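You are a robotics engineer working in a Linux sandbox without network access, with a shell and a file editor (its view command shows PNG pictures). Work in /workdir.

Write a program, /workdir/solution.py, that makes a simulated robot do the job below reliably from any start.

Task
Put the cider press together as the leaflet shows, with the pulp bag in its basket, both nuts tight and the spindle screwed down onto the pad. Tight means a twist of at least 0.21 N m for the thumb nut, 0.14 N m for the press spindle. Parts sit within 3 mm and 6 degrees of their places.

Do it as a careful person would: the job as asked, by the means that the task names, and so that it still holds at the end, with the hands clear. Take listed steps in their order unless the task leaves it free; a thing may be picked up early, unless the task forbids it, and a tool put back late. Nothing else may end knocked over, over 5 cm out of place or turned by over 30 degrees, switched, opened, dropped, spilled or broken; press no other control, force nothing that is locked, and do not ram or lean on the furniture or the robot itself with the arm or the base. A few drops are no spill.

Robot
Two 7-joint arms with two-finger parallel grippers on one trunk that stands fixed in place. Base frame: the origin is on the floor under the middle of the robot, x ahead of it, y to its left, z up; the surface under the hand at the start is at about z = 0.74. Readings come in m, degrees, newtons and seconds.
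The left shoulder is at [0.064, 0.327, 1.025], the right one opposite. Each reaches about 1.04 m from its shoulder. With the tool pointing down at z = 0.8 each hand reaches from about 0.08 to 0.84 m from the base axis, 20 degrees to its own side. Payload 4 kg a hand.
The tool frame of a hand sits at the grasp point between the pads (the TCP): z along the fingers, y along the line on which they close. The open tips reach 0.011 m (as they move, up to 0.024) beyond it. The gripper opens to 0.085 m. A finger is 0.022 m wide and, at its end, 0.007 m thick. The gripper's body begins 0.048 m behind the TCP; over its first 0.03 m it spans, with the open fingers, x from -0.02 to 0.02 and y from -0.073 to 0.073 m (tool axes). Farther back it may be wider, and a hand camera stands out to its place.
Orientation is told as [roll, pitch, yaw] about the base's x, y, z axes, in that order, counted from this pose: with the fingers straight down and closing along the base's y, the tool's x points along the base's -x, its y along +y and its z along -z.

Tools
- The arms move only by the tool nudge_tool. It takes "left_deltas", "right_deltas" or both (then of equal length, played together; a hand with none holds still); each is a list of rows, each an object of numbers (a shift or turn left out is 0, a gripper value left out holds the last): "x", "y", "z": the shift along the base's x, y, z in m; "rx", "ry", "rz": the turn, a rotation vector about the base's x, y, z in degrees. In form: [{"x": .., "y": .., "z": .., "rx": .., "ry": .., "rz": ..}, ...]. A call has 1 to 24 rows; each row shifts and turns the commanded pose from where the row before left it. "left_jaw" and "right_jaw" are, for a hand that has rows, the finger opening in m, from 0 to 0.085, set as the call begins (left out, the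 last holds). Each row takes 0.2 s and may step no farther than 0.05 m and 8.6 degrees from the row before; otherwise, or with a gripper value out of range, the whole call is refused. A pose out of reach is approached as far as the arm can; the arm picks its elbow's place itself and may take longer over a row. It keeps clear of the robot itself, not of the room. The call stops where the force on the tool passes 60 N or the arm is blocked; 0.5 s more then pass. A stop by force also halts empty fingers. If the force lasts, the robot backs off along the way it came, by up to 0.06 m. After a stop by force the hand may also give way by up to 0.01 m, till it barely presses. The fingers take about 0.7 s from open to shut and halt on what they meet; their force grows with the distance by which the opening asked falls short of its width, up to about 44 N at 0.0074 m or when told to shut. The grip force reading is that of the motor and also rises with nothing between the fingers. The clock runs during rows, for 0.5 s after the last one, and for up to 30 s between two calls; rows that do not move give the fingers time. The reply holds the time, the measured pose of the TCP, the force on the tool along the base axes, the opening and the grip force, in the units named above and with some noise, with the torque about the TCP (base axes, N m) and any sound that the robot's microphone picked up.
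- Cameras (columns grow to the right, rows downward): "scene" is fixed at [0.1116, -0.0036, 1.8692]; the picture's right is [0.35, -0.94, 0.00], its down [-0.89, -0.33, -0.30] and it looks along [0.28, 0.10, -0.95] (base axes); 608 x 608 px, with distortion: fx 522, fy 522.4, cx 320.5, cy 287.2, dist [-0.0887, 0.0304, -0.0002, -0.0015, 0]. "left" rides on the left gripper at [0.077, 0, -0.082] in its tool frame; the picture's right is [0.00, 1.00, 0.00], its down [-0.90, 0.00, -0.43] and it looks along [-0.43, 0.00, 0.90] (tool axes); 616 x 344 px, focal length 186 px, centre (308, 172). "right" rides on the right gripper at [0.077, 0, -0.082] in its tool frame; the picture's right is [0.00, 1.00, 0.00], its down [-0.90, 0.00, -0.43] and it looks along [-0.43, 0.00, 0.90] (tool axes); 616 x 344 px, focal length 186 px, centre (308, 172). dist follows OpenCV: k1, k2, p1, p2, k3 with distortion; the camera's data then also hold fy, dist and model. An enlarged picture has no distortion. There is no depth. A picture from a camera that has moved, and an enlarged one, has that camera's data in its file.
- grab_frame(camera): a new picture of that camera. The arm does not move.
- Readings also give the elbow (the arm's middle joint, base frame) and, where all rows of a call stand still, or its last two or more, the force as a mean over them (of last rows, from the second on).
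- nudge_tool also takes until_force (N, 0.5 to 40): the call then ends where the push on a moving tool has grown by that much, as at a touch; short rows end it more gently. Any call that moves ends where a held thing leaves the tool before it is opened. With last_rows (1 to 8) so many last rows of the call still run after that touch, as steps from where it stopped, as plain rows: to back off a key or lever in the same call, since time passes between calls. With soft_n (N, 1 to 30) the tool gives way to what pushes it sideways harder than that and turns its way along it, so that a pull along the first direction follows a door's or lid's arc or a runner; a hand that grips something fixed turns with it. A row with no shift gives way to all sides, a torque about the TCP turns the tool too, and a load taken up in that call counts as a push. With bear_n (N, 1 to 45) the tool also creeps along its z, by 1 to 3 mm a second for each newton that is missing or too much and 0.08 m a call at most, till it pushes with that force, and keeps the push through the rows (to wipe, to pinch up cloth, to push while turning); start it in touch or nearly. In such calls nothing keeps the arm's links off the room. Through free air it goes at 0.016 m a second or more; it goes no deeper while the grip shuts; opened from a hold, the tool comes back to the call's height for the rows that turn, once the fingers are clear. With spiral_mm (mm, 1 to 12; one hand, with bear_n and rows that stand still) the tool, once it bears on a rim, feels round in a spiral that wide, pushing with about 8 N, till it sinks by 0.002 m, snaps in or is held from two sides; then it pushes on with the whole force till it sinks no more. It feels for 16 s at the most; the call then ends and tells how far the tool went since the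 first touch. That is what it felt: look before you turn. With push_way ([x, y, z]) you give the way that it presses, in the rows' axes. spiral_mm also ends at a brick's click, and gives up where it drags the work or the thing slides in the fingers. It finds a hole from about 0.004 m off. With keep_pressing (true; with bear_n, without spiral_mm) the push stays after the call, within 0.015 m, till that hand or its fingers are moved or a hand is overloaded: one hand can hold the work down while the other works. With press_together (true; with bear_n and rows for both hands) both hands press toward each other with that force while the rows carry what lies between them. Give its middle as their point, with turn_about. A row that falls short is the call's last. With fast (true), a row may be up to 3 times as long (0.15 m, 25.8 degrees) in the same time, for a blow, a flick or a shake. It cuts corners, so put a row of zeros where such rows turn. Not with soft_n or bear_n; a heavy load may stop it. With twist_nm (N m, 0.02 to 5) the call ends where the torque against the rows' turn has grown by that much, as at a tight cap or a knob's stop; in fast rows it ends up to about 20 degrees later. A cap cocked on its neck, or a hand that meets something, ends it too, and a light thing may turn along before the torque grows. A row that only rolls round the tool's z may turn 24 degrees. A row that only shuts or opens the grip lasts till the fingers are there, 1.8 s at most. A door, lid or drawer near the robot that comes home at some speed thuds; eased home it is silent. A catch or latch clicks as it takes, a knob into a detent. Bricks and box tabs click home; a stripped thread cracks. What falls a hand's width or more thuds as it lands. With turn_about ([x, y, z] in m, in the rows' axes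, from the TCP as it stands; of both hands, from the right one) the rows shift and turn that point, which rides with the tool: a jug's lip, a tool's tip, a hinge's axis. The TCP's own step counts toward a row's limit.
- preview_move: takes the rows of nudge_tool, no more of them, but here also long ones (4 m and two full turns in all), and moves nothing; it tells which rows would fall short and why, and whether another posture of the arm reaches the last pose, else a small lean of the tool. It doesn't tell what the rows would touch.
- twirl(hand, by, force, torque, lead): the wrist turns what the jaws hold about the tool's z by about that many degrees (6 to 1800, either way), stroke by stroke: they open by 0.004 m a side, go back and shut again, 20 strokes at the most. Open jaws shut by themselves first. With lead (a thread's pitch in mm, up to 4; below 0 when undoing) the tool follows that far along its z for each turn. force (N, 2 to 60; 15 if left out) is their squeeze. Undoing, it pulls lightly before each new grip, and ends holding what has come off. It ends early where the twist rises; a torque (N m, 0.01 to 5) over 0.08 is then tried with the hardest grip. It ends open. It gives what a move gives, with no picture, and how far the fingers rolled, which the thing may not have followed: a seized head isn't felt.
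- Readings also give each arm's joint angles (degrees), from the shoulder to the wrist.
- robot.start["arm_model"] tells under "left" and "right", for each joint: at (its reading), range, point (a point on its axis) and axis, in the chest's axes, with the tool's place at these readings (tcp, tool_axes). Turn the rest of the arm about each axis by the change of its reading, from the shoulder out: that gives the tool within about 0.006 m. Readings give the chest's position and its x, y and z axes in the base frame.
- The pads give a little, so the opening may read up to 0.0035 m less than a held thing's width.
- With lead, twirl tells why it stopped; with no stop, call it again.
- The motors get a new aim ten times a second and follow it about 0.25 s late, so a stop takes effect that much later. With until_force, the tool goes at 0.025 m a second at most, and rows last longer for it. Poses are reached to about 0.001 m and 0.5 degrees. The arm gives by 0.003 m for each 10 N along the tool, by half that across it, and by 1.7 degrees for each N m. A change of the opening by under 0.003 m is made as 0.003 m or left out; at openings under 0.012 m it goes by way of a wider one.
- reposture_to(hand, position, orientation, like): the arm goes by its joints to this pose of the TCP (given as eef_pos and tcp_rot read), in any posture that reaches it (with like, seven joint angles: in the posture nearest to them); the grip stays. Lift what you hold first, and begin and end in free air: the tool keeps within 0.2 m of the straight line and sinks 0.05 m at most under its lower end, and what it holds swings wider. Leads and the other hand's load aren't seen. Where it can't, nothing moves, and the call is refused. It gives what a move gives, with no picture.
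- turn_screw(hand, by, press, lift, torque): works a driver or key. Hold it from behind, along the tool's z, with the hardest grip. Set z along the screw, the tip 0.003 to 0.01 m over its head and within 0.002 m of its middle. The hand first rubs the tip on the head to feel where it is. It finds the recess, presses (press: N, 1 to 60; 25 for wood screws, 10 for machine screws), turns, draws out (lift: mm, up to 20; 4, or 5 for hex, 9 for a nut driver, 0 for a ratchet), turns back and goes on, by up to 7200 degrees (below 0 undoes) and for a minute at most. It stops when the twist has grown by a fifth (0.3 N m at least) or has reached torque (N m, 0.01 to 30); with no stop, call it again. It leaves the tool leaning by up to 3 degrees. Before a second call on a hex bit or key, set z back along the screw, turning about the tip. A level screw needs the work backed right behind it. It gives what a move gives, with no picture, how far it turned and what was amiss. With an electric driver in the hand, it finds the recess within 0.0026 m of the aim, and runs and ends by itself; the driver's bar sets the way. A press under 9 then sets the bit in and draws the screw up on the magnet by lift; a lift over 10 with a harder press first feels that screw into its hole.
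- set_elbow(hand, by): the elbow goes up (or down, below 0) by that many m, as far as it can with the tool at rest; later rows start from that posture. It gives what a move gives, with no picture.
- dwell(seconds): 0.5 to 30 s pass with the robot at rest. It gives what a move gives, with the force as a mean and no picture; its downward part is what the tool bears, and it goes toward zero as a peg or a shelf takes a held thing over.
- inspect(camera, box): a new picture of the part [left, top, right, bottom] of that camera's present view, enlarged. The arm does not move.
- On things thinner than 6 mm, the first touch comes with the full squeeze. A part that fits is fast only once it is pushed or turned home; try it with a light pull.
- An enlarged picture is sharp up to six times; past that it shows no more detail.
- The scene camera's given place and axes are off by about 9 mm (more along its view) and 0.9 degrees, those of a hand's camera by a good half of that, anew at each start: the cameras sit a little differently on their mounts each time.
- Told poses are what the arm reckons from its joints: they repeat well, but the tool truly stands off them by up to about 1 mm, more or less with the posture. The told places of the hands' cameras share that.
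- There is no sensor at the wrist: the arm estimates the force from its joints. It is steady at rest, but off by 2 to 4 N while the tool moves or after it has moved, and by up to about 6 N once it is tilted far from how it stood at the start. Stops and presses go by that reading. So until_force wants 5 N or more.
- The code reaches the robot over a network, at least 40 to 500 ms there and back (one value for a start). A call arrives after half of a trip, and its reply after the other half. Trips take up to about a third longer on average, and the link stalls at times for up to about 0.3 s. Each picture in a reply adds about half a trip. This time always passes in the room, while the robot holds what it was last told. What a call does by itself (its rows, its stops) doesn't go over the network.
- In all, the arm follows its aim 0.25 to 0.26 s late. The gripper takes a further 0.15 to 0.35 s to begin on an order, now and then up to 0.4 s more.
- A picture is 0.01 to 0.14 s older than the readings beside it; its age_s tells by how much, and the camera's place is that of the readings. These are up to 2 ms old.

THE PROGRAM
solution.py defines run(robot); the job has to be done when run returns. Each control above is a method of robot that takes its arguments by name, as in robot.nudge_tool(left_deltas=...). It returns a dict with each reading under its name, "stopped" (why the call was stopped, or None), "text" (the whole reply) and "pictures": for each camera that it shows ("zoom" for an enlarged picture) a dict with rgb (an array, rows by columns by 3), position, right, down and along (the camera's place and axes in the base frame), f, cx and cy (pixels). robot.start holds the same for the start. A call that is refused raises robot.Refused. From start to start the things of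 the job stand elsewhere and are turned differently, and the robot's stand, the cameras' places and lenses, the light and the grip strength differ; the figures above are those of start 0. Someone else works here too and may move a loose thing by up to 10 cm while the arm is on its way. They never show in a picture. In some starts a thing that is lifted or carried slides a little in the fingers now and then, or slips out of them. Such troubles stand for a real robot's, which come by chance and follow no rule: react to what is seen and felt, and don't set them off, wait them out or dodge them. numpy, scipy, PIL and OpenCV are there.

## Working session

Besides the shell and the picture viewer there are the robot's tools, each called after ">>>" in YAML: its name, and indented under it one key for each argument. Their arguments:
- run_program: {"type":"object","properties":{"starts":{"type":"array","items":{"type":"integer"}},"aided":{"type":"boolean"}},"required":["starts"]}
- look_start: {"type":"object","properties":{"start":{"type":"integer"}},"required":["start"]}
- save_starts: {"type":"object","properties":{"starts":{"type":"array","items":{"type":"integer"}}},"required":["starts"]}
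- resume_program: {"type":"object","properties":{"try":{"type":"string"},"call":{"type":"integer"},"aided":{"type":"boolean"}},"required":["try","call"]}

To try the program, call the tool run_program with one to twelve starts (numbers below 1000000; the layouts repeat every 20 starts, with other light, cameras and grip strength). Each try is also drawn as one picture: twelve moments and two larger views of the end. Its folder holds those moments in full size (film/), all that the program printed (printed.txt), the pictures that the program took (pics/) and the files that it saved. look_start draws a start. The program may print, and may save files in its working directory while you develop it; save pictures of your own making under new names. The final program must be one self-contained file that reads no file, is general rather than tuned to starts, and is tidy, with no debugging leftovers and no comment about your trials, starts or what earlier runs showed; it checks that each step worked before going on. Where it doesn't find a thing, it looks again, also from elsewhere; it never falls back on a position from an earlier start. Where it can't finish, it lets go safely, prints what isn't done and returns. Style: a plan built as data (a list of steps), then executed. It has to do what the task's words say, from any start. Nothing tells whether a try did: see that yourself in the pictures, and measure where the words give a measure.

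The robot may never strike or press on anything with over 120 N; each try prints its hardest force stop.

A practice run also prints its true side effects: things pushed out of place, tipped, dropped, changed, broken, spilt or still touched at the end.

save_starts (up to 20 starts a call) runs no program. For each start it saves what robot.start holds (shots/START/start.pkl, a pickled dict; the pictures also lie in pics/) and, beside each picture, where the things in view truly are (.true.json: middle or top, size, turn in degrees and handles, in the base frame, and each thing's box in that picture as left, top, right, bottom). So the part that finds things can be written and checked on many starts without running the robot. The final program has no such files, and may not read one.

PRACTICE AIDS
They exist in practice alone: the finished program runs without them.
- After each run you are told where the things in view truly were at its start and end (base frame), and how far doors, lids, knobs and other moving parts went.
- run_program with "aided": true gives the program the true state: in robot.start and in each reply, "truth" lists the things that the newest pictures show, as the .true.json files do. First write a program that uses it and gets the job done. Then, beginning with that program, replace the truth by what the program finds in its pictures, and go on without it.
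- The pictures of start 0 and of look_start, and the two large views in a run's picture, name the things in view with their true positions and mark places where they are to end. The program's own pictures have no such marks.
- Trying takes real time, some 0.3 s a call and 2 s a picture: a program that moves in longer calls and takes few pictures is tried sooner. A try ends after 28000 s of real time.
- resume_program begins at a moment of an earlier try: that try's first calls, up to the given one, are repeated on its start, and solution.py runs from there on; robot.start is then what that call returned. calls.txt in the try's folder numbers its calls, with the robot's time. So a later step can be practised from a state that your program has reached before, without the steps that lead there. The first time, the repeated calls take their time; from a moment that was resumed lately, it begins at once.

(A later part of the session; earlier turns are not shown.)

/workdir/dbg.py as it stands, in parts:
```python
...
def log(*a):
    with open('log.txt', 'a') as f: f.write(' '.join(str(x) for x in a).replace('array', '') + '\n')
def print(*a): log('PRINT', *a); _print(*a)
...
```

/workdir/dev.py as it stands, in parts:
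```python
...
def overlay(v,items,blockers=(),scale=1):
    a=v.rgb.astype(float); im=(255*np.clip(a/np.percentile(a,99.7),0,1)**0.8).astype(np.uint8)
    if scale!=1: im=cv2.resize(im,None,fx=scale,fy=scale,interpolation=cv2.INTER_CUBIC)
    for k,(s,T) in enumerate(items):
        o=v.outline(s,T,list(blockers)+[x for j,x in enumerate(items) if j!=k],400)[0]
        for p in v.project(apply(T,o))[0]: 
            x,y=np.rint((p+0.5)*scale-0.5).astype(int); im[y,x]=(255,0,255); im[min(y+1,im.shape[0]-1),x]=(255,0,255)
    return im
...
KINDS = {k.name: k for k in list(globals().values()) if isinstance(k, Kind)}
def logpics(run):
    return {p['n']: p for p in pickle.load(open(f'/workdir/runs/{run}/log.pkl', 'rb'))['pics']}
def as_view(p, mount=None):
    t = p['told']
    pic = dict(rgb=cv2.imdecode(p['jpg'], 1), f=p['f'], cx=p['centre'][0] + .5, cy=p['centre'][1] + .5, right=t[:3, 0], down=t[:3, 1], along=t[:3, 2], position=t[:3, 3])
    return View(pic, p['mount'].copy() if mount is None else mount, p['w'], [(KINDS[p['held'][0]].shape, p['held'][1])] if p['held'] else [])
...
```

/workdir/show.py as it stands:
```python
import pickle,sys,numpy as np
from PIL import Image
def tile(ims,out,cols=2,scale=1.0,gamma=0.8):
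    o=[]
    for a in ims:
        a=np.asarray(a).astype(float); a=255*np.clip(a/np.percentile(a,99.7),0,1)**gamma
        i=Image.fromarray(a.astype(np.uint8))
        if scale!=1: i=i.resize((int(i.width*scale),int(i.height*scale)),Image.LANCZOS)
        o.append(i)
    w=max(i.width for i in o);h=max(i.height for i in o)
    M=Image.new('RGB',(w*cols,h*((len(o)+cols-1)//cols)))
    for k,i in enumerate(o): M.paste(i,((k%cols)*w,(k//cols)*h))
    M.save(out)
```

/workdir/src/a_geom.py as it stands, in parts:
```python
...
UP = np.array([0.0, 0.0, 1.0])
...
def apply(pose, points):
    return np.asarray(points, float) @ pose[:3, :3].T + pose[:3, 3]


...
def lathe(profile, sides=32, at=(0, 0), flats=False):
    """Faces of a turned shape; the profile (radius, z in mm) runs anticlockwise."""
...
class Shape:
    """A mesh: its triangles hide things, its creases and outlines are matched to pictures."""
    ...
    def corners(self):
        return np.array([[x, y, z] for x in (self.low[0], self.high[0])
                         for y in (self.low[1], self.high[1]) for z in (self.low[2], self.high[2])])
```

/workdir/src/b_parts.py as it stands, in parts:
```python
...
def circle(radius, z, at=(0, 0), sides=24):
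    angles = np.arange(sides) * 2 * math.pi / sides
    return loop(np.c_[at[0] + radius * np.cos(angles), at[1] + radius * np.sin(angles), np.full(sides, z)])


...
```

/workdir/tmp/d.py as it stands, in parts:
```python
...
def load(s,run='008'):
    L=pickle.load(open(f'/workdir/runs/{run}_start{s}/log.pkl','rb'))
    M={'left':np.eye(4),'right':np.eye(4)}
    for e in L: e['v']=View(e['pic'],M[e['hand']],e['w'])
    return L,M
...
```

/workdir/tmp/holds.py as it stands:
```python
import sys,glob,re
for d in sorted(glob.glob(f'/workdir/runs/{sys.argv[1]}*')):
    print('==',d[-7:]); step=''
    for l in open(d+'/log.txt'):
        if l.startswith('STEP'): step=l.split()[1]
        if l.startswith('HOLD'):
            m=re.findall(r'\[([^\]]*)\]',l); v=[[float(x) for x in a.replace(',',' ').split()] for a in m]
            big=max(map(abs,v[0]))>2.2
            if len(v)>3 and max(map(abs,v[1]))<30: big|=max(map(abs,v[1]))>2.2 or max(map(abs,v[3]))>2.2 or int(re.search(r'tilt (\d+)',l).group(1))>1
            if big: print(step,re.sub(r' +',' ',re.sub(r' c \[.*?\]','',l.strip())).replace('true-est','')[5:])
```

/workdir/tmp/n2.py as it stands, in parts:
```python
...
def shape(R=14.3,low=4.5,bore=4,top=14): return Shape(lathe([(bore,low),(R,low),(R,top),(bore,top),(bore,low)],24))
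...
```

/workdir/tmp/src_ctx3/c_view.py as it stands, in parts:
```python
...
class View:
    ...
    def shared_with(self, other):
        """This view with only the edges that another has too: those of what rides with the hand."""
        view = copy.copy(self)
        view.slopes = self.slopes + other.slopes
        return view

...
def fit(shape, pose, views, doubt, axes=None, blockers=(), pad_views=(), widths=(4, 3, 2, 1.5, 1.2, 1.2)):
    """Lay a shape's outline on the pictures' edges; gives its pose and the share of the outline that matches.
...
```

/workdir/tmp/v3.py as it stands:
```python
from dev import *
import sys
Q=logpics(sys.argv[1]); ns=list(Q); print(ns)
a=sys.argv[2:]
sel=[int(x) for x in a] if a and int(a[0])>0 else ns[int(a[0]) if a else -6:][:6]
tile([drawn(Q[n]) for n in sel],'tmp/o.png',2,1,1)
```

View /workdir/tmp/o.png

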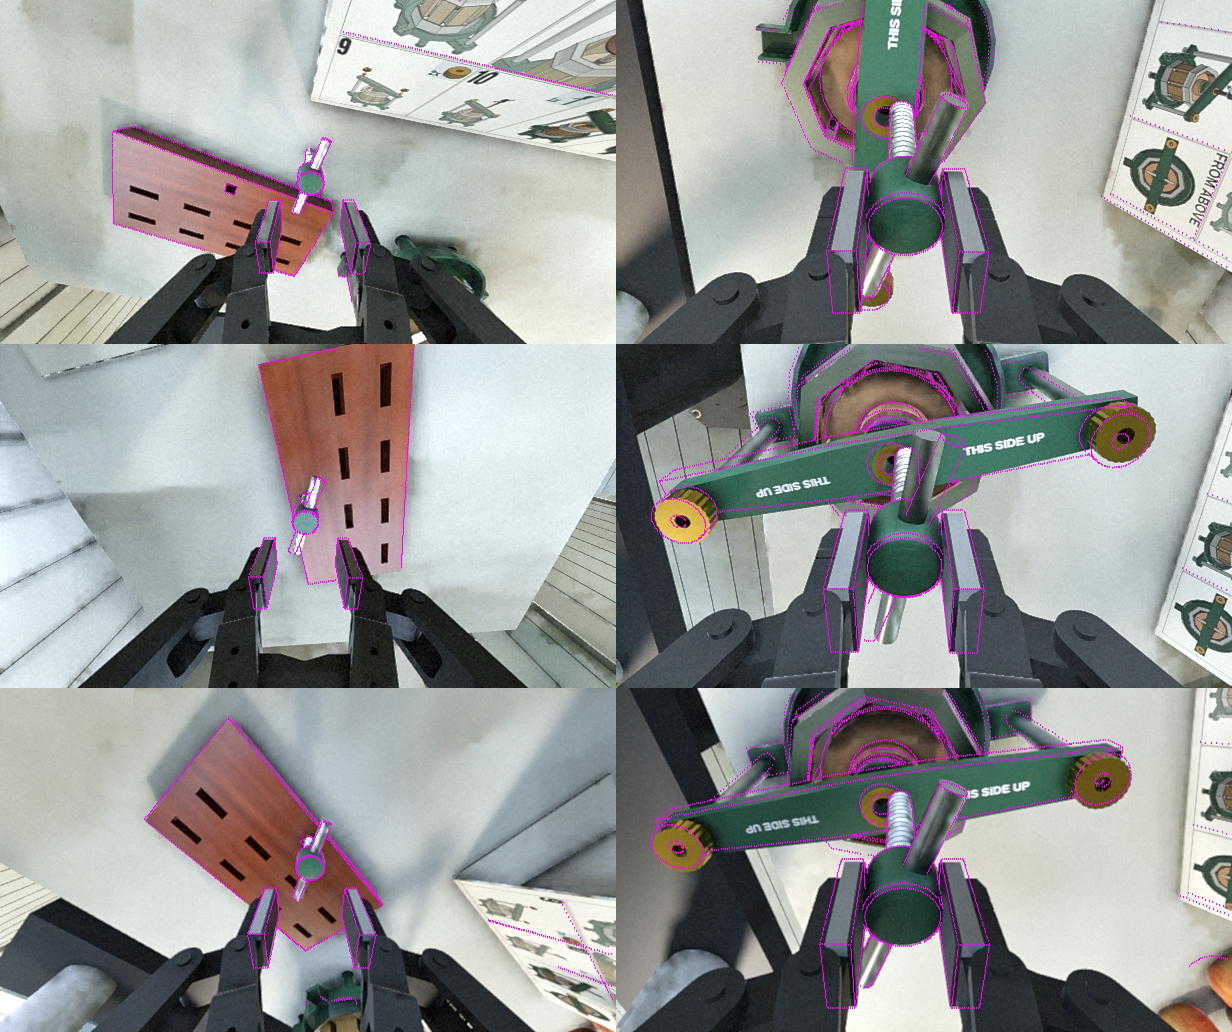

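```bash
cd /workdir && for s in 0 1 2 3 5 6 7 8; do echo == $s; grep -B4 "slipped out" runs/023_start$s/log.txt | grep -v inspec | sed 's/ q=\[[^]]*\]//; s/nudge_ //; s/deltas=//; s/e=\[[^]]*\]\[[^]]*\]//; s/Tz=[^ ]*//' | cut -c1-150; done; cat runs/023_start5/printed.txt | tail -5; ls runs/023_start5
```

```text
== 0
== 1
#516 l 9r[0.0,0.0,8.0,0.0,0.0,0.0] until_force=7 t=803.2 p=[412.3 96. 1004. ]  F=[0 0 -7]  w=24.8
THREAD False [-0.7  0.5  6.1]
#517 l 1r[0.0,0.0,10.0,0.0,0.0,0.0] t=804.0 p=[412.7 96.4 1008.1]  F=[1 -4 -20]  w=24.4
#518 l 24r[6.5,9.2,13.9,0.2,-0.1,182.6] t=805.3 p=[413.4 95.8 1025.8]  F=[-1 -1 1]  w=0.0 STOP=stopped in row 4 (left hand): the held thing left the t
PRINT start the spindle on its thread: the spindle slipped out of the fingers
== 2
#274 l 1r[-0.1,0.2,1.0,-0.1,-0.2,-0.1] t=440.0 p=[396.1 433.8 835.8]  F=[-1 1 1]  w=38.1
#275 l 1r[0.0,0.0,0.0,0.0,0.0,0.0] jaw=0.0 t=441.3 p=[396.2 434. 835.7]  F=[-1 2 1]  w=20.4
#276 l 3r[0.0,0.0,30.0,0.0,0.0,0.0] t=442.6 p=[395.2 434.3 866.5]  F=[-1 1 -3]  w=20.4
#277 l 15r[68.1,-457.7,121.5,0.3,0.4,-54.4] t=444.4 p=[423.3 247.7 929.4]  F=[-1 2 1]  w=0.0 STOP=stopped in row 6 (left hand): the held thing left th
PRINT put the pulp bag in the basket: the pulp bag slipped out of the fingers
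== 3
#50 l 1r[-0.5,0.0,-0.5,-0.1,0.0,0.1] t=103.8 p=[323.8 369.7 773.6]  F=[0 0 0]  w=32.4
#51 l 1r[0.5,0.1,0.5,-0.1,0.0,0.1] t=104.7 p=[324. 369.7 773.7]  F=[0 0 0]  w=32.4
#52 l 1r[0.0,0.0,0.0,0.0,0.0,0.0] jaw=0.0 t=106.1 p=[325.2 369.9 774. ]  F=[0 0 0]  w=17.3
#53 l 3r[0.0,0.0,30.0,0.0,0.0,0.0] t=107.6 p=[324.8 370.2 804.6]  F=[-1 1 0]  w=0.0 STOP=stopped in row 3 (left hand): the held thing left the tool
PRINT set the pocket ring round the boss: the pocket ring slipped out of the fingers
--
#274 r 7r[0.0,0.0,-32.0,-0.0,0.0,0.0] until_force=8 t=452.5 p=[283.8 -122.8 793.4]  F=[1 0 2]  w=28.4
#275 r 5r[0.0,0.0,-19.0,-0.0,0.0,0.0] until_force=8 t=454.3 p=[284.1 -122.2 774.3]  F=[1 1 0]  w=28.4
#276 r 1r[0.0,0.0,0.0,0.0,0.0,0.0] jaw=0.0 t=455.6 p=[284. -122.3 774.2]  F=[1 1 1]  w=12.1
#277 r 3r[0.0,0.0,30.0,0.0,0.0,0.0] t=457.2 p=[283.8 -123.1 804.6]  F=[1 0 2]  w=0.0 STOP=stopped in row 3 (right hand): the held thing left the tool
PRINT set the top hoop on the staves: the top hoop slipped out of the fingers
== 5
#359 r 1r[-0.4,-0.3,-0.3,0.0,-0.0,0.1] t=534.8 p=[633.4 -390.4 767.2]  F=[0 0 -2]  w=43.7
#360 r 1r[0.5,-0.3,-0.1,0.0,-0.0,0.1] t=535.7 p=[634.1 -390.9 766.9]  F=[0 1 -2]  w=43.7
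#361 r 1r[0.0,0.0,0.0,0.0,0.0,0.0] jaw=0.0 t=537.6 p=[634. -390.7 766.8]  F=[0 1 -2]  w=26.9
#362 r 3r[0.0,0.0,30.0,0.0,0.0,0.0] t=539.1 p=[634.4 -390.6 797.4]  F=[-1 0 -2]  w=0.0 STOP=stopped in row 3 (right hand): the held thing left the too
PRINT start the first thumb nut on its thread: the thumb nut slipped out of the fingers
--
#404 r 1r[-0.5,0.0,0.2,-0.1,0.2,0.1] t=600.7 p=[277.9 -449. 768.1]  F=[-1 1 -1]  w=43.9
#405 r 1r[0.0,0.0,0.0,0.0,0.0,0.0] jaw=0.0 t=602.2 p=[277.7 -449. 769.1]  F=[-1 1 -1]  w=26.9
#406 r 3r[0.0,0.0,30.0,0.0,0.0,0.0] t=603.4 p=[277.7 -448.8 798.8]  F=[0 0 -4]  w=26.9
#407 r 5r[197.1,28.1,-11.5,0.2,0.1,-0.3] t=604.4 p=[357.9 -437.3 793.4]  F=[0 1 -1]  w=0.0 STOP=stopped in row 3 (right hand): the held thing left the
PRINT start the second thumb nut on its thread: the thumb nut slipped out of the fingers
--
#417 r 7r[0.0,0.0,-32.0,0.0,0.0,0.0] until_force=8 t=619.0 p=[282. -449.3 786.4]  F=[0 0 -1]  w=44.4
#418 r 5r[0.0,0.0,-18.5,0.0,0.0,0.0] until_force=8 t=620.7 p=[282.1 -449.5 767.8]  F=[-1 0 -2]  w=44.4
#419 r 1r[0.0,0.0,0.0,0.0,0.0,0.0] jaw=0.0 t=622.1 p=[282. -449.5 768. ]  F=[-1 0 -1]  w=26.9
#420 r 3r[0.0,0.0,30.0,0.0,0.0,0.0] t=623.4 p=[281.6 -449. 799.1]  F=[0 0 -1]  w=20.4
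PRINT start the second thumb nut on its thread: the thumb nut slipped out of the fingers
--
#452 r 1r[-0.1,-0.5,0.3,0.1,-0.3,0.0] t=661.5 p=[458.3 -410.2 766.9]  F=[-2 0 -2]  w=44.4
#453 r 1r[0.0,0.0,0.0,0.0,0.0,0.0] jaw=0.0 t=663.0 p=[458.2 -410.1 767. ]  F=[-2 0 -2]  w=28.8
#454 r 3r[0.0,0.0,30.0,0.0,0.0,0.0] t=664.3 p=[458.3 -410.2 797.8]  F=[-1 1 -3]  w=28.8
#455 r 23r[73.8,405.4,173.1,-0.2,-0.0,161.3] t=667.4 p=[500.8 -178.3 916.5]  F=[0 -1 -2]  w=0.0 STOP=stopped in row 13 (right hand): the held thing le
PRINT start the second thumb nut on its thread: the thumb nut slipped out of the fingers
--
#724 l 2r[0.0,0.0,0.0,0.0,0.0,0.0] bear_n=10 spiral_mm=3 push_way=[0, 0, -1] t=1116.1 p=[425.2 -3.3 957.8]  F=[3 0 1]  w=24.0 STOP=stopped in row 2 (l
LOWER True [ -1.5   5.8 -46.1]
#725 l 12r[-1.4,1.2,0.0,0.0,0.0,-90.0] bear_n=5 t=1119.2 p=[423.2 8.6 959.6]  F=[-1 14 2]  w=24.5
#726 l 12r[1.2,1.4,0.0,0.0,-0.0,-90.0] bear_n=5 t=1121.5 p=[422.4 -2.3 965.2]  F=[1 -2 0]  w=0.0 STOP=stopped in row 9 (left hand): the held thing lef
PRINT start the spindle on its thread: the spindle slipped out of the fingers
PRINT Stopped: the spindle slipped out of the fingers. Not done: start the spindle on its thread; tighten the spindle; take the hands away
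== 6
== 7
#403 r 1r[0.1,0.2,1.0,-0.0,0.0,0.1] t=739.1 p=[576. -189.5 767.4]  F=[1 1 -1]  w=43.5
#404 r 1r[0.5,-0.4,-0.3,0.0,0.1,0.1] t=740.2 p=[576.6 -190.6 767.1]  F=[1 1 -1]  w=43.5
#405 r 1r[0.0,0.0,0.0,0.0,0.0,0.0] jaw=0.0 t=742.5 p=[576.6 -190.5 767.2]  F=[1 2 -1]  w=28.9
#406 r 3r[0.0,0.0,30.0,0.0,0.0,0.0] t=744.2 p=[576.3 -189.9 796.8]  F=[2 1 0]  w=0.0 STOP=stopped in row 3 (right hand): the held thing left the tool
PRINT start the second thumb nut on its thread: the thumb nut slipped out of the fingers
== 8
#547 l 9r[0.0,0.0,8.0,0.0,0.0,0.0] until_force=7 t=879.7 p=[476.9 73.9 1004.4]  F=[-1 -2 -8]  w=24.4
THREAD False [-0.4  0.1  5.6]
#548 l 1r[0.0,0.0,10.0,0.0,0.0,0.0] t=880.7 p=[476.9 74.2 1004.6]  F=[0 -4 -27]  w=24.4
#549 l 24r[7.4,9.5,18.3,0.2,-0.0,182.5] t=883.1 p=[478.8 76.1 1031.9]  F=[0 -1 0]  w=0.0 STOP=stopped in row 9 (left hand): the held thing left the to
PRINT start the spindle on its thread: the spindle slipped out of the fingers
start the spindle on its thread: the spindle does not go into its place
start the spindle on its thread: the spindle does not go into its place
start the spindle on its thread: the spindle does not go into its place
start the spindle on its thread: the spindle slipped out of the fingers
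Stopped: the spindle slipped out of the fingers. Not done: start the spindle on its thread; tighten the spindle; take the hands away
calls.txt
film
film.png
log.pkl
log.txt
pics
printed.txt
solution.py
```

```bash
cd /workdir && for s in 0 1 2 3 5 6 7 8; do echo == $s; awk '/^STEP/{k=$2} k<15 && /^(LOWER|HOLD)/{a[k]=a[k] " | " substr($0,1,1) " " ($1=="LOWER"? $0 : substr($0,6,index($0,"]")-5)); if($2=="False") f[k]=1} END{for(i in f) print i, a[i]}' runs/023_start$s/log.txt | sed 's/  */ /g; s/L LOWER//g'; done; ./py tmp/holds.py 023 | cut -c1-170 | grep -v "thumb\|spindle" | head -40
```

```text
== 0
4 | H [ 1.2 -0. 2. 0.1 1.5 0.2] |  False [ 0.2 -0.7 20.6] | H [ 0.1 0. -0.1 0.1 0. 0. ] |  False [-0.2 -1.5 19.6] | H [ 0.5 0. -1. -0. -2.2 0.1] |  False [-0.9 -0.1 19.9] | H [-0. 0. -0.6 -0.1 -2.7 -0. ] |  False [ 0.1 -0.3 20.7] | H [-0.1 -0. 0.1 0. -0.3 0. ] |  False [-0.2 -2. 19.9] | H [ 0.3 0. -0.7 0. -2.2 -0.1] |  False [-0.1 -2. 19.5] | H [-0.6 -0.1 -0.2 0.1 -4. 0.1] |  False [ 0.6 0.4 20.1] | H [-0.4 -0. 0.4 -0. -0. -0.1] |  False [-0.2 -1.8 17.9] | H [-0.2 -0.1 -0.7 0.2 -5.3 0. ] |  True [ 0.3 -0. -0.1]
== 1
2 | H [ 0.6 0.3 7.4 -0.4 2. -0.3] |  False [-0. -1.1 19.2] | H [ 1. 0. -1.3 0.2 -0.1 0.2] |  False [-1.3 -0.5 18. ] | H [-2.1 0.1 0.3 -0.2 -6.1 -0. ] |  True [ 0.6 -0.2 -0.6]
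6 | H [-0.8 0.3 8.9 0.1 2.4 -0.4] |  False [-0.3 -0.2 3.9] | H [-0. -0. -0. -0.7 0.4 -0.2] |  True [ 0.7 -1.1 1.7]
8 | H [-0.4 0.1 8. -0.3 7.2 -0.2] |  False [ 0.5 0.7 19.7] | H [ 1.7 -0. 2.3 0. -8.4 0.1] |  True [-0. -0.4 -0.5]
== 2
== 3
1 | H [ 0.4 -0. 2.7 1.1 0.2 -0. ] |  False [ 0.4 -0.1 4.2] | H [ 0. -0.1 3.4 0.2 0.1 -0. ] |  True [ 0.5 -0.9 0.8]
== 5
== 6
== 7
14 | H [ 0.2 -0. 0.7 0.1 -0.7 -0.1] |  False [ 0.5 0.3 14.8] | H [-0.2 0. 0.3 0.2 -6.4 -0.3] |  True [-0.4 0.6 1.3]
== 8
14 | H [-0.1 -0.1 -0.7 -0. -0.6 -0. ] |  False [ 0.6 0.1 13.9] | H [-0.2 0.1 0.8 0. -5.2 -0. ] |  True [-1.7 1.5 -0.7]
== _start0
2 [ 0.5 0.2 2.7 -0.1 0.2 -0.4]  [ 0.8 -1.3 0.2] yaw -0.1 tilt 0 PRIOR  [ 0.8 -1.9 -2.5] yaw 0.3
4 [ 1.2 -0. 2. 0.1 1.5 0.2]  [-1.5 -1.1 -1.7] yaw -0.4 tilt 0 PRIOR  [ 0.3 -0.3 -3.7] yaw -0.6
4 [ 0.1 0. -0.1 0.1 0. 0. ]  [-2.2 -1.2 -1.6] yaw 0.2 tilt 2 PRIOR  [-2.1 -1.1 -1.5] yaw 0.1
4 [ 0.5 0. -1. -0. -2.2 0.1]  [-2.5 -1.5 -1.5] yaw 0.4 tilt 5 PRIOR  [-3.1 -1.8 -0.5] yaw 0.3
4 [-0. 0. -0.6 -0.1 -2.7 -0. ]  [-2.7 -2.4 -1.5] yaw 0.1 tilt 5 PRIOR  [-4. -3.1 -1. ] yaw 0.1
4 [-0.1 -0. 0.1 0. -0.3 0. ]  [-1.8 -2.1 -2.2] yaw 0.7 tilt 3 PRIOR  [-2.1 -2.2 -2.3] yaw 0.6
4 [ 0.3 0. -0.7 0. -2.2 -0.1]  [-2.5 -2.2 -1.4] yaw -0.2 tilt 5 PRIOR  [-3.4 -2.5 -0.7] yaw -0.1
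4 [-0.6 -0.1 -0.2 0.1 -4. 0.1]  [-1.4 -1.2 -0.8] yaw 0.3 tilt 6 PRIOR  [-3.9 -2.2 -0.7] yaw 0.2
4 [-0.4 -0. 0.4 -0. -0. -0.1]  [-1. -1.2 -0.3] yaw 0.2 tilt 2 PRIOR  [-1.3 -1.3 -0.8] yaw 0.3
4 [-0.2 -0.1 -0.7 0.2 -5.3 0. ]  [ 0.6 -1.5 0.4] yaw -0.0 tilt 6 PRIOR  [-2.3 -2.5 1.2] yaw -0.0
6 [ 0.3 0.1 0.2 -0.3 0.6 0. ]  [ 0.9 -1.6 0.3] yaw 0.1 tilt 1 PRIOR  [ 0.9 -2.3 0.1] yaw 0.1
7 [ 0.6 0.1 4.2 -0.2 0.3 0.1]  [ 0.8 -0.7 -0.3] yaw -0.8 tilt 1 PRIOR  [ 1.3 -1.3 -4.4] yaw -0.9
15 [-4.4 -0. 4.6 -0.1 -1.4 0. ]  [-128.7 -251.8 -193.3] yaw -0.2 tilt 0 PRIOR  [-128.7 -256.2 -197.9] yaw -0.2
15 [-0.2 -0. 3.2 -0.1 -2.6 0.1]  [-126.2 -257.3 -192.4] yaw 0.3 tilt 0 PRIOR  [-126.2 -257.7 -195.4] yaw 0.2
15 [-0.3 0. 2.8 0. 0.1 0.1]  [-127.6 -256.7 -195.7] yaw -0.4 tilt 0 PRIOR  [-127.6 -256.8 -198.5] yaw 0.5
15 [-0.3 -0. 2.9 -0.4 -0.6 0.1]  [-128. -256.2 -192.8] yaw -0.4 tilt 0 PRIOR  [-128. -256.4 -195.6] yaw 0.4
== _start1
2 [ 0.6 0.3 7.4 -0.4 2. -0.3]  [ 0.9 1.6 -0.4] yaw -0.1 tilt 0 PRIOR  [-0.2 0.3 -7.8] yaw 0.1
2 [ 1. 0. -1.3 0.2 -0.1 0.2]  [ 1.1 2.7 -1.3] yaw -0.5 tilt 3 PRIOR  [ 0.9 1.7 -0. ] yaw -0.7
2 [-2.1 0.1 0.3 -0.2 -6.1 -0. ]  [-0.6 -0.2 1.4] yaw 0.1 tilt 7 PRIOR  [1.6 5.4 1.2] yaw 0.1
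6 [-0.8 0.3 8.9 0.1 2.4 -0.4]  [-0.1 -1.5 -3.4] yaw -0.1 tilt 0 PRIOR  [ -0.5 -1.8 -12.3] yaw 0.4
6 [-0. -0. -0. -0.7 0.4 -0.2]  [-0.2 -1.1 -3.6] yaw -0.8 tilt 2 PRIOR  [-0.7 -1.1 -3.5] yaw -0.5
8 [-0.4 0.1 8. -0.3 7.2 -0.2]  [-2.7 1. -1.9] yaw -0.5 tilt 1 PRIOR  [ 0.4 -0.5 -9.7] yaw -0.3
8 [ 1.7 -0. 2.3 0. -8.4 0.1]  [-0.6 -0.7 0.9] yaw 0.0 tilt 9 PRIOR  [-4.4 1. -0.9] yaw -0.1
10 [ 0.1 -0.4 3.8 -0.6 -1. -0.3]  [ 0.5 -0.7 -0.9] yaw 0.3 tilt 1 PRIOR  [ 0.1 -0.8 -5.4] yaw 0.6
11 [-0.5 -0.1 2.4 0.2 0.4 -0.1]  [ 0.1 -0.5 -1.3] yaw 0.5 tilt 1 PRIOR  [ 0.2 -0.2 -3.7] yaw -0.4
== _start2
== _start3
1 [ 0.4 -0. 2.7 1.1 0.2 -0. ]  [-0.3 1. -1.5] yaw 0.4 tilt 1 PRIOR  [ 0. 0.7 -5.2] yaw 0.4
1 [ 0. -0.1 3.4 0.2 0.1 -0. ]  [-0.5 0.8 -1.1] yaw 0.4 tilt 0 PRIOR  [-0.4 0.8 -4.7] yaw 0.5
2 [-0.8 -0.1 4.3 -0.1 0.5 -0. ]  [-0.2 0.6 0.5] yaw 0.9 tilt 0 PRIOR  [-0.4 1. -3.8] yaw 0.9
10 [-0.3 0.4 6.1 1.6 0.4 -0.1]  [-0.1 -1.2 -0.8] yaw -0.4 tilt 3 PRIOR  [ 0.1 -1.4 -8.5] yaw -0.3
13 [ 1.3 -0.2 -2.1 0.3 1.2 -0. ]  [ 0.1 -1.7 -2.4] yaw -0.3 tilt 0 PRIOR  [ 0. -0.3 -0.4] yaw -0.3
15 [-4.3 -0.1 7.7 -0.2 -6.8 0.1]  [ 346.1 -66.5 -190.2] yaw 0.4 tilt 0 PRIOR  [ 350.4 -64.7 -197.9] yaw 0.4
15 [ 1.8 -0.1 -2.1 -0.4 -3.1 0.1]  [ 350.5 -62.7 -201.3] yaw 0.4 tilt 0 PRIOR  [ 349.6 -63.2 -198.8] yaw 0.4
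== _start5
5 [-0.1 0.2 2.2 -0.1 0.3 -0.3]  [-0.2 0.1 -0.3] yaw -1.2 tilt 0 PRIOR  [-0.4 0.1 -2.5] yaw -1.0
17 [ 1.2 -0.2 -2.5 -0. 0.4 0.4]  [-152.5 406.9 162.7] yaw 0.3 tilt 0 PRIOR  [-151. 407. 165.1] yaw -0.1
19 [-0.2 -0.2 -1.7 0.3 -2.5 -0.1] PRIOR
```

```bash
cd /workdir && ./S 023_start7 19 160 | head -42; ./py tmp/v3.py 023_start7 496 498 506 507 509 510 >/dev/null
```

```text
STEP 19 start the spindle on its thread after call 436 cpu 41
CHOOSE spindle left (0, 0, 48) yaw -62 lean 0 ('stage', ([0.3443, 0.2124, 0.7435])) 0.3s
#438 repost r p=[420. -450.2 1079.4] e=[0. -0.2 -0.6][-0. 0.1 0.1] F=[1 0 0] Tz=0.11 w=44.0 q7=104
 refine spindle [ 3.9 0.8 0.6 0.5 -3.3 -10.8] 0.79
 refine spindle [ 5.4 -0.1 0.7 -1.1 -3.4 -10.4] 0.79
LOCATE spindle [ 3.9 1.2 0.6 1.3 -3.4 -10.8] 0.4s
CHOOSE spindle left (0, 0, 48) yaw -67 lean 0 ('stage', ([0.3841, 0.232 , 0.7448])) 0.4s
 refine spindle [-0.1 0.4 0. -0.1 0.1 -0.6] 0.79
 refine spindle [ 4.2 0.3 1.6 -1.1 -3.4 -10.3] 0.79
LOCATE spindle [-0. 0.5 0. 0.1 0. 0.1] 0.4s
HOLD [-0.9 -0.1 4.1 -0.3 -7.2 0.4] PRIOR 
#463 l 5r[0,0,-11.0,0,0,0] uf=10 p=[379.8 183.1 767.9] e=[-0.1 0.1 3.9][-0.4 -0.2 0.2] F=[2 2 0] Tz=0.21 w=11.6 q7=-106 STOP=felt
LOWER True [ 0.4 0.3 -1.8]
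CHOOSE spindle left (0, 0, 30) yaw 83 lean 24 ('stage', ([0.6199, 0.324 , 0.75 ])) 0.1s
 refine spindle [ 2.5 -0.2 -0.9 -0.6 -1.6 0.1] 0.69
 refine spindle [-2.3 -0.3 -0.1 0.9 0.7 -0.8] 0.7
 refine spindle [ 1. -0.2 0. 0. 0. -0.3] 0.25
 refine spindle [-5.2 3.6 0. 0. 0. 1.9] 0.25
 refine spindle [ 1. -9.8 0. 0. 0. -3.5] 0.3
LOCATE spindle [ 3.1 2.4 -1.6 2.8 -2.8 8.9] 0.5s
CHOOSE spindle left (0, 0, 48) yaw 81 lean 0 ('stage', ([0.4064, 0.2231, 0.7445])) 0.4s
 refine spindle [-0.6 -1.7 -0. -0.9 0.4 -0.5] 0.68
 refine spindle [-3.4 -2.1 1.4 -0.3 1.2 -1.4] 0.67
 refine spindle [-3.5 -3. 0. 0. 0. -6.7] 0.25
 refine spindle [-6.6 2.2 -0. 0. 0. 1.6] 0.28
 refine spindle [-0.9 2.7 0. 0. 0. 0.1] 0.24
LOCATE spindle [-0.7 -1.6 -0. -1.3 0.4 -0.6] 0.5s
HOLD [-1. -0. -1.1 0. 1.5 0.2] PRIOR 
#492 l 5r[0,0,-11.0,0,0,0] uf=10 p=[375.8 184.7 766.5] e=[0.5 -0.4 7. ][0. 0.3 -0. ] F=[1 2 -1] Tz=0.05 w=11.1 q7=51 STOP=felt
LOWER True [0.3 0. 1.2]
CHOOSE spindle left (0, 0, 32) yaw 51 lean 38 ('stage', ([0.6199, 0.324 , 0.75 ])) 0.1s
 refine spindle [ 1.3 -3.3 0.7 -2.7 -1. -5.6] 0.67
 refine spindle [-10.1 -2. 0.1 -1.1 5.7 -1.1] 0.66
 refine spindle [ 0.9 -8.1 0. 0. 0. 7.1] 0.36
 refine spindle [-0.4 4.8 -0. 0. 0. 1.5] 0.27
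 refine spindle [8.2 3.1 0. 0. 0. 3.1] 0.21
LOCATE spindle [ 2. -2.7 0.3 -1.7 -1.9 -1.3] 0.5s
HOLD [-0. 0. -0.1 -0.4 2.1 0.3] PRIOR 
#517 l 12r[0,0,-28.0,0,0,0] uf=10 p=[604.4 333.2 818.2] e=[1.1 0.7 23.2][-0.1 -0.1 -0.1] F=[2 0 -1] Tz=-0.07 w=11.6 q7=35 STOP=felt
LOWER False [ 0.7 -0.6 17.4]
HOLD [ 1.7 0. -1.9 -0.5 0.2 0. ] PRIOR 
#530 l 12r[0,0,-28.0,0,0,0] uf=10 p=[604.1 332.8 818.2] e=[-0.1 -0. 25.6][0.3 -0.2 -0.1] F=[2 3 -1] Tz=-0.14 w=11.6 q7=35 STOP=felt
```

View /workdir/tmp/o.png

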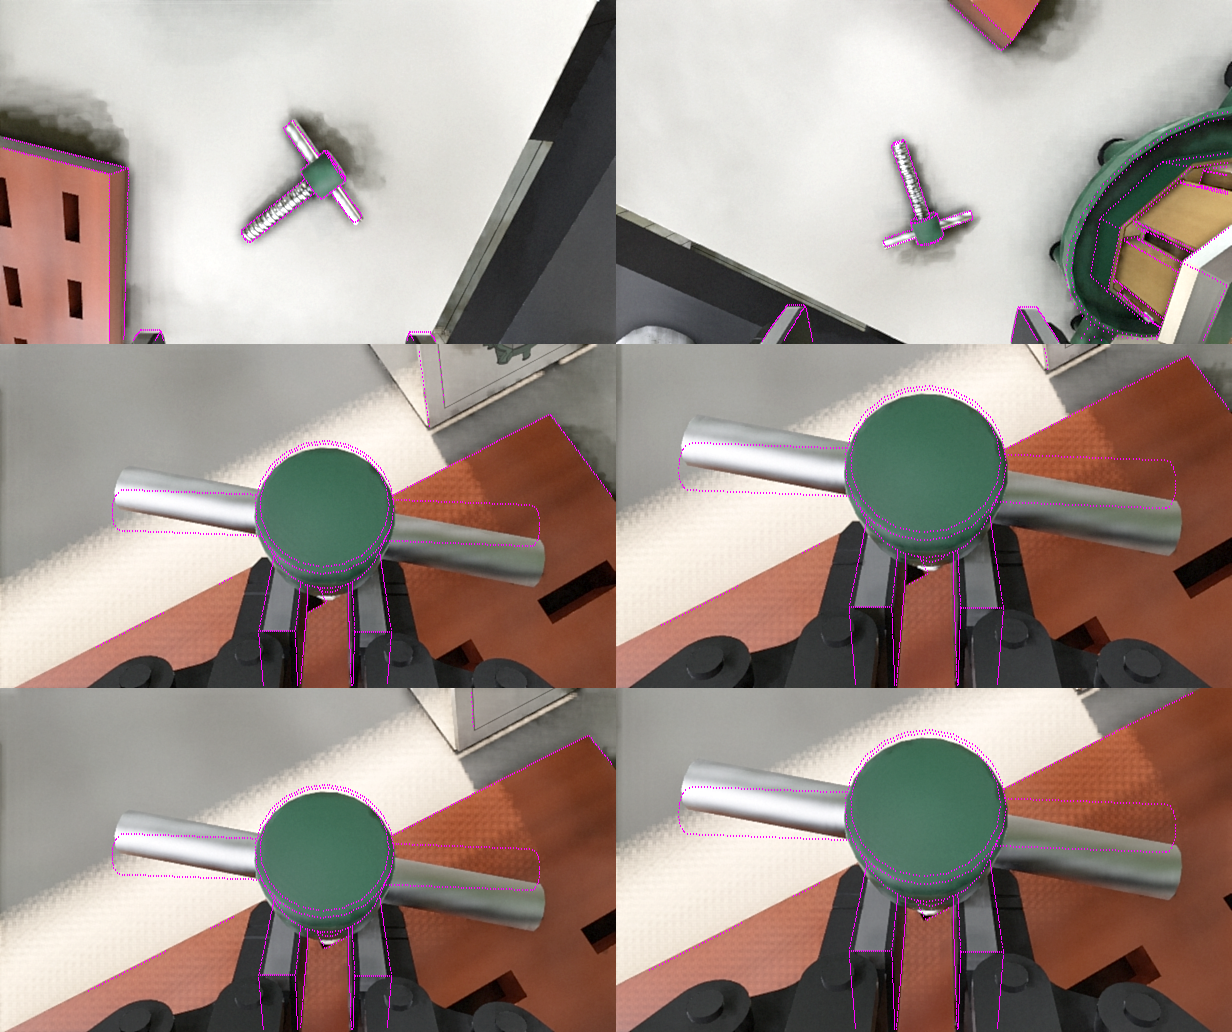

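```bash
cd /workdir && cat > tmp/a2.py <<'E'
import re,glob,collections,numpy as np
np.set_printoptions(precision=1,suppress=True,linewidth=200)
D=collections.defaultdict(list)
import sys
for f in sorted(glob.glob(f'runs/{sys.argv[1]}_*/log.txt')):
    for l in open(f):
        m=re.match(r'CONFIRM (.*?) \[(.*?)\] ([\d.]+)(?: true-est \[(.*?)\])?',l)
        if m:
            d=np.array(m[2].split(),float); t=np.array(m[4].split(),float) if m[4] else np.full(3,np.nan)
            D[m[1]].append([np.hypot(*d[:2]),abs(d[5]),float(m[3]),np.hypot(*t[:2]),t[2]])
for k,v in D.items():
    v=np.array(v); print(k,len(v))
    for n,c in zip(('off','yaw','share*10','err','dz'),(v*[1,1,10,1,1]).T): print('   ',n,np.sort(c) if len(c)<14 else np.nanpercentile(c,[0,5,25,50,75,95,100]))
E
./py tmp/a2.py 023
cat > tmp/hd.py <<'E'
from dev import *
import glob,os
def holdset(pat='02[23]_*'):
    out=[]
    for r in sorted(glob.glob('runs/'+pat)):
        r=os.path.basename(r); P=logpics(r); ns=list(P)
        for i,n in enumerate(ns[:-3]):
            p=P[n]
            if p['held'] and i and not P[ns[i-1]]['held'] and P[ns[i+2]]['held']:
                q=P[ns[i+2]]; v=as_view(q); k=KINDS[q['held'][0]]
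                T=[t for t in q['truth'] or [] if t['name']==k.name and 'centre' in t]
                pose=v.tool@q['held'][1]; c=apply(pose,k.shape.corners().mean(0)*UP)
                d=min((1e3*(t['centre']-c) for t in T),key=np.linalg.norm,default=None)
                if d is not None and np.linalg.norm(d)>20: d=None
                out.append(dict(run=r,n=ns[i+2],kind=k.name,a=p,b=q,d=d,tilt=min(T,key=lambda t:np.linalg.norm(t['centre']-c)).get('tilt') if d is not None else None))
    return out
def views_of(h):
    b=as_view(h['b']); return b.shared_with(as_view(h['a'])), b.tool@h['b']['held'][1]
if __name__=='__main__':
    H=holdset(); pickle.dump(H,open('tmp/holdset.pkl','wb'))
    import collections; print(collections.Counter((h['kind'],h['d'] is not None) for h in H))
E
./py tmp/hd.py
```

```text
pocket ring 8
    off [0.1 0.2 0.2 0.5 0.7 0.7 0.8 1. ]
    yaw [0.  0.  0.1 0.1 0.1 0.1 0.2 0.3]
    share*10 [5.8 5.9 6.7 6.7 6.8 7.3 7.3 7.3]
    err [0.4 0.7 0.8 1.1 1.1 1.4 1.5 1.7]
    dz [0. 0. 0. 0. 0. 0. 0. 0.]
stave 64
    off [0.1 0.2 0.5 0.8 1.2 1.6 1.9]
    yaw [0.  0.1 0.2 0.4 0.7 1.4 2.6]
    share*10 [5.3 5.8 6.2 6.6 7.  7.6 7.8]
    err [0.2 0.4 0.8 1.2 1.6 1.9 2.8]
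    dz [0. 0. 0. 0. 0. 0. 0.]
top hoop 8
    off [0.4 0.6 0.7 0.9 0.9 1.  1.4 1.5]
    yaw [0.1 0.2 0.2 0.3 0.3 0.3 0.4 0.6]
    share*10 [6.4 6.7 6.8 7.  7.  7.  7.4 7.9]
    err [0.4 0.5 0.6 0.8 0.8 1.5 1.6 1.6]
    dz [-0.5 -0.5 -0.5 -0.5 -0.5 -0.5  0.5  0.5]
pulp bag 8
    off [0.4 0.6 0.7 0.9 0.9 1.1 1.4 1.6]
    yaw [0. 0. 0. 0. 0. 0. 0. 0.]
    share*10 [4.8 4.9 4.9 5.1 5.3 5.4 5.5 5.6]
    err [0.4 0.8 1.2 1.2 1.6 1.6 1.9 2.2]
    dz [0. 0. 0. 0. 0. 0. 0. 0.]
pressing plate 8
    off [0.4 0.6 0.8 0.9 0.9 1.2 1.3 1.3]
    yaw [0. 0. 0. 0. 0. 0. 0. 0.]
    share*10 [6.3 6.4 6.6 6.8 6.9 7.4 7.5 8.1]
    err [0.6 0.8 1.  1.1 1.3 1.4 1.4 1.5]
    dz [0. 0. 0. 0. 0. 0. 0. 0.]
pressure pad 8
    off [0.4 0.6 0.7 1.1 1.1 1.5 1.9 2.1]
    yaw [0. 0. 0. 0. 0. 0. 0. 0.]
    share*10 [5.6 5.6 6.1 6.2 6.3 6.5 6.6 6.8]
    err [0.3 0.4 0.6 0.9 0.9 1.3 1.6 1.6]
    dz [0. 0. 0. 0. 0. 0. 0. 0.]
cross beam 8
    off [0.1 0.1 0.4 0.4 0.5 0.7 1.  1.3]
    yaw [0.  0.1 0.1 0.2 0.2 0.2 0.3 1.2]
    share*10 [7.6 7.9 8.1 8.5 8.6 8.9 9.  9. ]
    err [0.7 0.7 0.8 0.9 1.1 1.3 1.6 2. ]
    dz [0. 0. 0. 0. 0. 0. 0. 0.]
Counter({('stave', True): 64, ('spindle', False): 13, ('thumb nut', False): 10, ('pocket ring', True): 8, ('top hoop', True): 8, ('pulp bag', True): 8, ('pressing plate', True): 8, ('pressure pad', True): 8, ('cross beam', True): 8, ('thumb nut', True): 6})
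```

```bash
cd /workdir && cat > tmp/a3.py <<'E'
from dev import *
sys.path.insert(0,'tmp')
from hd import views_of
H=pickle.load(open('tmp/holdset.pkl','rb'))
ims=[]
for kind in sys.argv[2:]:
    h=[h for h in H if h['kind']==kind and h['run']==sys.argv[1]][0]
    v,T=views_of(h); print(kind,h['n'],h['d'])
    ims.append(overlay(v,[(KINDS[kind].shape,T)]))
tile(ims,'tmp/o.png',2,1,1)
E
./py tmp/a3.py 023_start8 "pressing plate" "pressure pad" "thumb nut" "stave" "top hoop" "pulp bag"
```

```text
pressing plate 318 [ 0.7636  0.7257 -0.1155]
pressure pad 340 [-0.0265 -0.6368 -0.0229]
thumb nut 402 [-0.5155 -0.0439 -0.5468]
stave 81 [-0.8579  0.9727 -0.538 ]
top hoop 266 [-0.3339  0.2507  0.2755]
pulp bag 291 [-0.9622  0.7346  0.3041]
```

View /workdir/tmp/o.png

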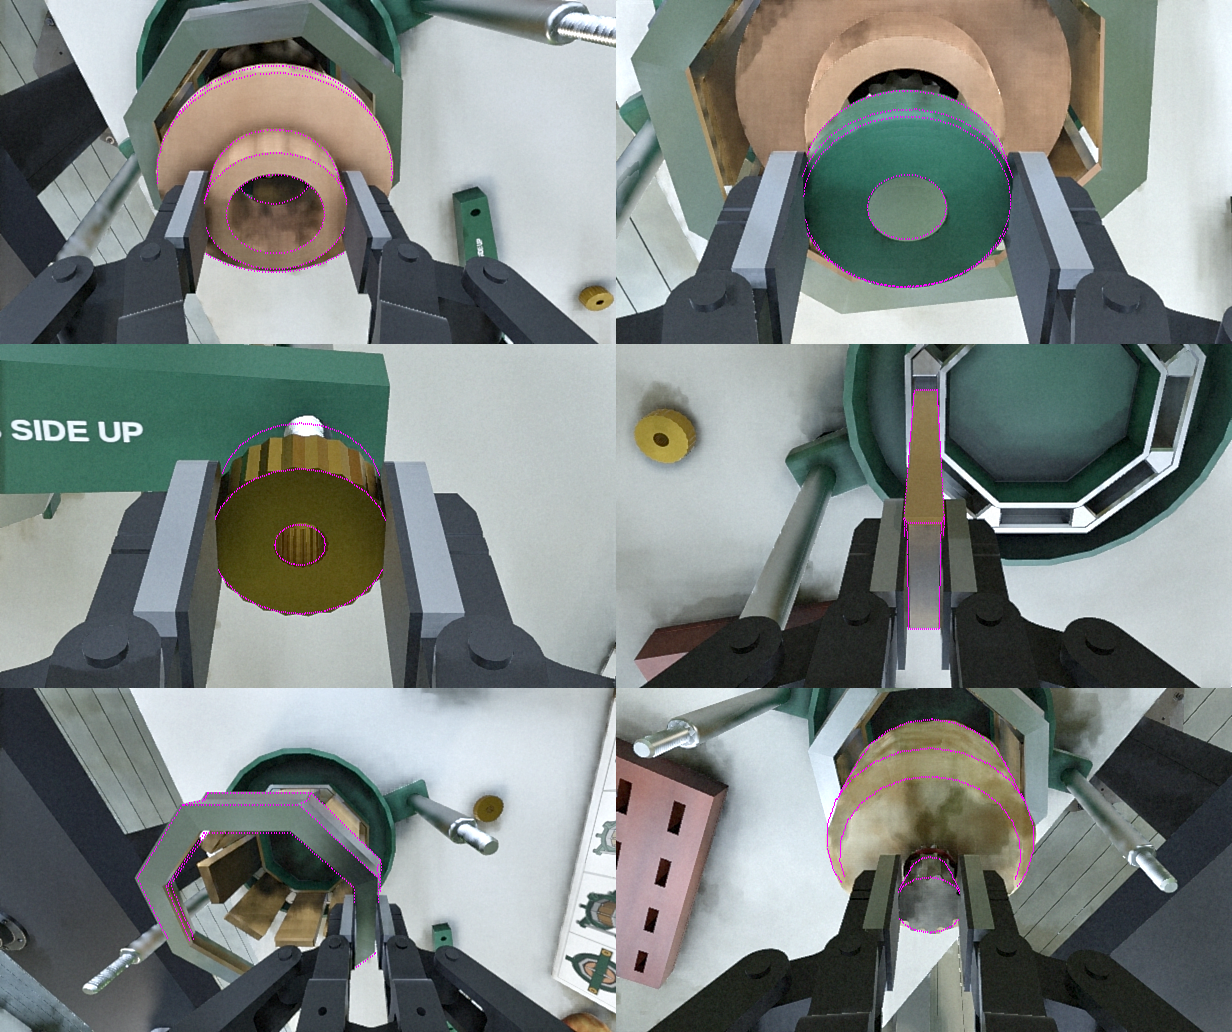

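```bash
cd /workdir && cat > tmp/a4.py <<'E'
from dev import *
sys.path.insert(0,'tmp')
from hd import views_of
H=pickle.load(open('tmp/holdset.pkl','rb'))
def data(kind,most=8):
    o=[]
    for h in H:
        if h['kind']==kind and h['d'] is not None and abs(h['d'][2])<1.2 and len(o)<most:
            v,T=views_of(h); v.hand=v.hand[:1]; o.append((v,T))
    return o
def score(s,V):
    r=[]
    for v,T in V:
        P,sh=fit(s,T,[v],(1.5,0.5,1.5,0,0,0),v.tool,widths=(3,2,1.5,1.2,1.2)); r.append((sh,*(1e3*(P[:3,3]-T[:3,3])@v.tool[:3,:3])))
    return np.mean(r,0)
def tune(kind,make,par,steps):
    V=data(kind); best=score(make(**par),V); print(kind,len(V),'start',best.round(2))
    for rnd in range(2):
        for k,st in steps.items():
            for sgn in (1,-1):
                while True:
                    q={**par,k:round(par[k]+sgn*st/(1+rnd),2)}; s=score(make(**q),V)
                    f=lambda s:s[0]-0.02*(s[1]**2+s[3]**2)
                    if f(s)>f(best)+1e-3: par,best=q,s
                    else: break
    print('  ',par,best.round(2))
tune('thumb nut',lambda R,low,bore:Shape(lathe([(bore,low),(R,low),(R,14),(bore,14),(bore,low)],24)),dict(R=14.3,low=4,bore=4.2),dict(R=.2,low=.4,bore=.2))
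tune('pressure pad',lambda R,under,disc,top:Shape(lathe([(0,0),(16,0),(16,under),(R,under),(R,top),(0,top)]),lines=circle(disc,top)),dict(R=22,under=7,disc=8,top=16),dict(R=.2,under=.6,disc=.2,top=.3))
tune('pressing plate',lambda R,low,th,hub,bore,top,floor:Shape(lathe([(bore,floor),(bore,0),(R-low,0),(R,low),(R,th),(hub,th),(hub,top),(bore,top),(bore,floor)])),dict(R=46,low=2,th=12,hub=25,bore=17,top=30,floor=0.1),dict(R=.3,low=1,th=.6,hub=.2,bore=.2,top=.3))
tune('stave',lambda w,t,bevel,run:Shape((lambda rings:[np.array([a[k-1],a[k],b[k],b[k-1]]) for a,b in zip(rings,rings[1:]) for k in range(4)]+[rings[-1],rings[0][::-1]])([np.array([(-x,-y,z),(x,-y,z),(x,y,z),(-x,y,z)])/1000 for x,y,z in [(w-bevel,t-bevel,0),(w,t,run),(w,t,92-run),(w-bevel,t-bevel,92)]])),dict(w=16.5,t=4.5,bevel=.7,run=1.5),dict(w=.2,t=.1,bevel=.2,run=.4))
for k in ('pocket ring','top hoop','pulp bag','cross beam'): print(k,score(KINDS[k].shape,data(k)).round(2))
E
time ./py tmp/a4.py
```

```text
thumb nut 6 start [ 0.55  0.42 -0.03 -1.04]
   {'R': 14.7, 'low': 4.2, 'bore': 4.4} [ 0.58 -0.33 -0.02 -0.23]
pressure pad 8 start [ 0.67  0.06 -0.09  0.6 ]
   {'R': 22, 'under': 6.7, 'disc': 7.4, 'top': 15.55} [ 0.71  0.15 -0.08  0.08]
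pressing plate 8 start [ 0.68  0.62 -0.01 -1.23]
   {'R': 46.45, 'low': 1.0, 'th': 12, 'hub': 25.2, 'bore': 16.8, 'top': 30.3, 'floor': 0.1} [ 0.73 -0.13 -0.   -0.16]
stave 8 start [ 0.74  0.25  0.12 -0.31]
   {'w': 16.5, 't': 4.6, 'bevel': 0.9, 'run': 1.3} [ 0.79  0.12  0.1  -0.25]
pocket ring [ 0.74 -0.14 -0.03 -0.65]
top hoop [ 0.65  0.24 -0.29 -1.29]
pulp bag [ 0.45  0.5  -0.01 -0.66]
cross beam [ 0.85 -0.23 -0.11 -0.74]
real	0m14.861s
user	0m20.516s
sys	0m0.362s
```

```bash
cd /workdir && cat > tmp/a5.py <<'E'
import re,glob,collections,numpy as np,sys
np.set_printoptions(precision=2,suppress=True,linewidth=200)
D=collections.defaultdict(list)
for f in sorted(glob.glob(f'runs/{sys.argv[1]}_*/log.txt')):
    on=False
    for l in open(f):
        if l.startswith('STEP'): k=int(l.split()[1]); k=2 if 2<=k<=9 else k
        if l.startswith('HOLD'): on=True; continue
        m=re.match(r'\s+refine (.*?) \[(.*?)\] ([\d.]+)',l)
        if on and m: d=np.array(m[2].split(),float); D[k,m[1]].append((float(m[3]),np.hypot(*d[:2]),abs(d[5])))
        else: on=False
for k,v in sorted(D.items()):
    v=np.array(v); print(k,len(v),'share',np.percentile(v[:,0],[0,10,50,100]),'move',np.percentile(v[:,1],[50,90,100]),'yaw',np.percentile(v[:,2],[50,90,100]))
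E
./py tmp/a5.py 023; grep FOUND runs/023_start2/log.txt | cut -c1-150; grep -h "LOCATE" runs/023_*/log.txt | awk '{print $2,$3}' | sort | uniq -c | sort -rn | head -3
```

```text
(1, 'press base') 9 share [0.63 0.66 0.71 0.78] move [0.64 1.44 1.88] yaw [0.2  0.24 0.4 ]
(2, 'pocket ring') 76 share [0.58 0.68 0.72 0.83] move [0.22 0.5  0.76] yaw [0.2 0.6 2.5]
(2, 'press base') 76 share [0.62 0.68 0.73 0.81] move [0.22 0.41 0.64] yaw [0.2 0.6 2.8]
(10, 'pocket ring') 8 share [0.59 0.62 0.69 0.76] move [0.45 0.75 1.14] yaw [0.2 0.5 0.5]
(10, 'press base') 8 share [0.74 0.74 0.77 0.82] move [1.8  2.46 2.51] yaw [0.25 0.56 0.7 ]
(11, 'press base') 8 share [0.7  0.73 0.76 0.85] move [1.77 2.62 2.82] yaw [0.1  0.32 0.6 ]
(12, 'press base') 8 share [0.71 0.72 0.77 0.84] move [1.85 2.36 2.61] yaw [0.15 0.36 0.5 ]
(13, 'press base') 8 share [0.6  0.6  0.75 0.83] move [0.55 1.33 2.32] yaw [0.3  2.92 3.2 ]
(13, 'pressing plate') 8 share [0.62 0.63 0.68 0.79] move [0.39 0.61 0.72] yaw [0. 0. 0.]
(14, 'press base') 10 share [0.64 0.64 0.75 0.81] move [0.6  1.25 1.96] yaw [0.35 2.93 3.2 ]
(15, 'press base') 35 share [0.64 0.68 0.7  0.88] move [0.3  1.21 3.19] yaw [0.   0.44 1.  ]
(17, 'press base') 17 share [0.62 0.71 0.74 0.84] move [0.22 2.45 3.55] yaw [0.1  0.54 0.6 ]
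(19, 'cross beam') 14 share [0.79 0.79 0.81 0.87] move [0.56 0.94 2.02] yaw [0.   0.62 1.3 ]
(19, 'press base') 14 share [0.7  0.7  0.72 0.84] move [0.14 1.77 3.11] yaw [0.   0.84 1.2 ]
     28 stave [
     19 thumb nut
     11 top hoop
```

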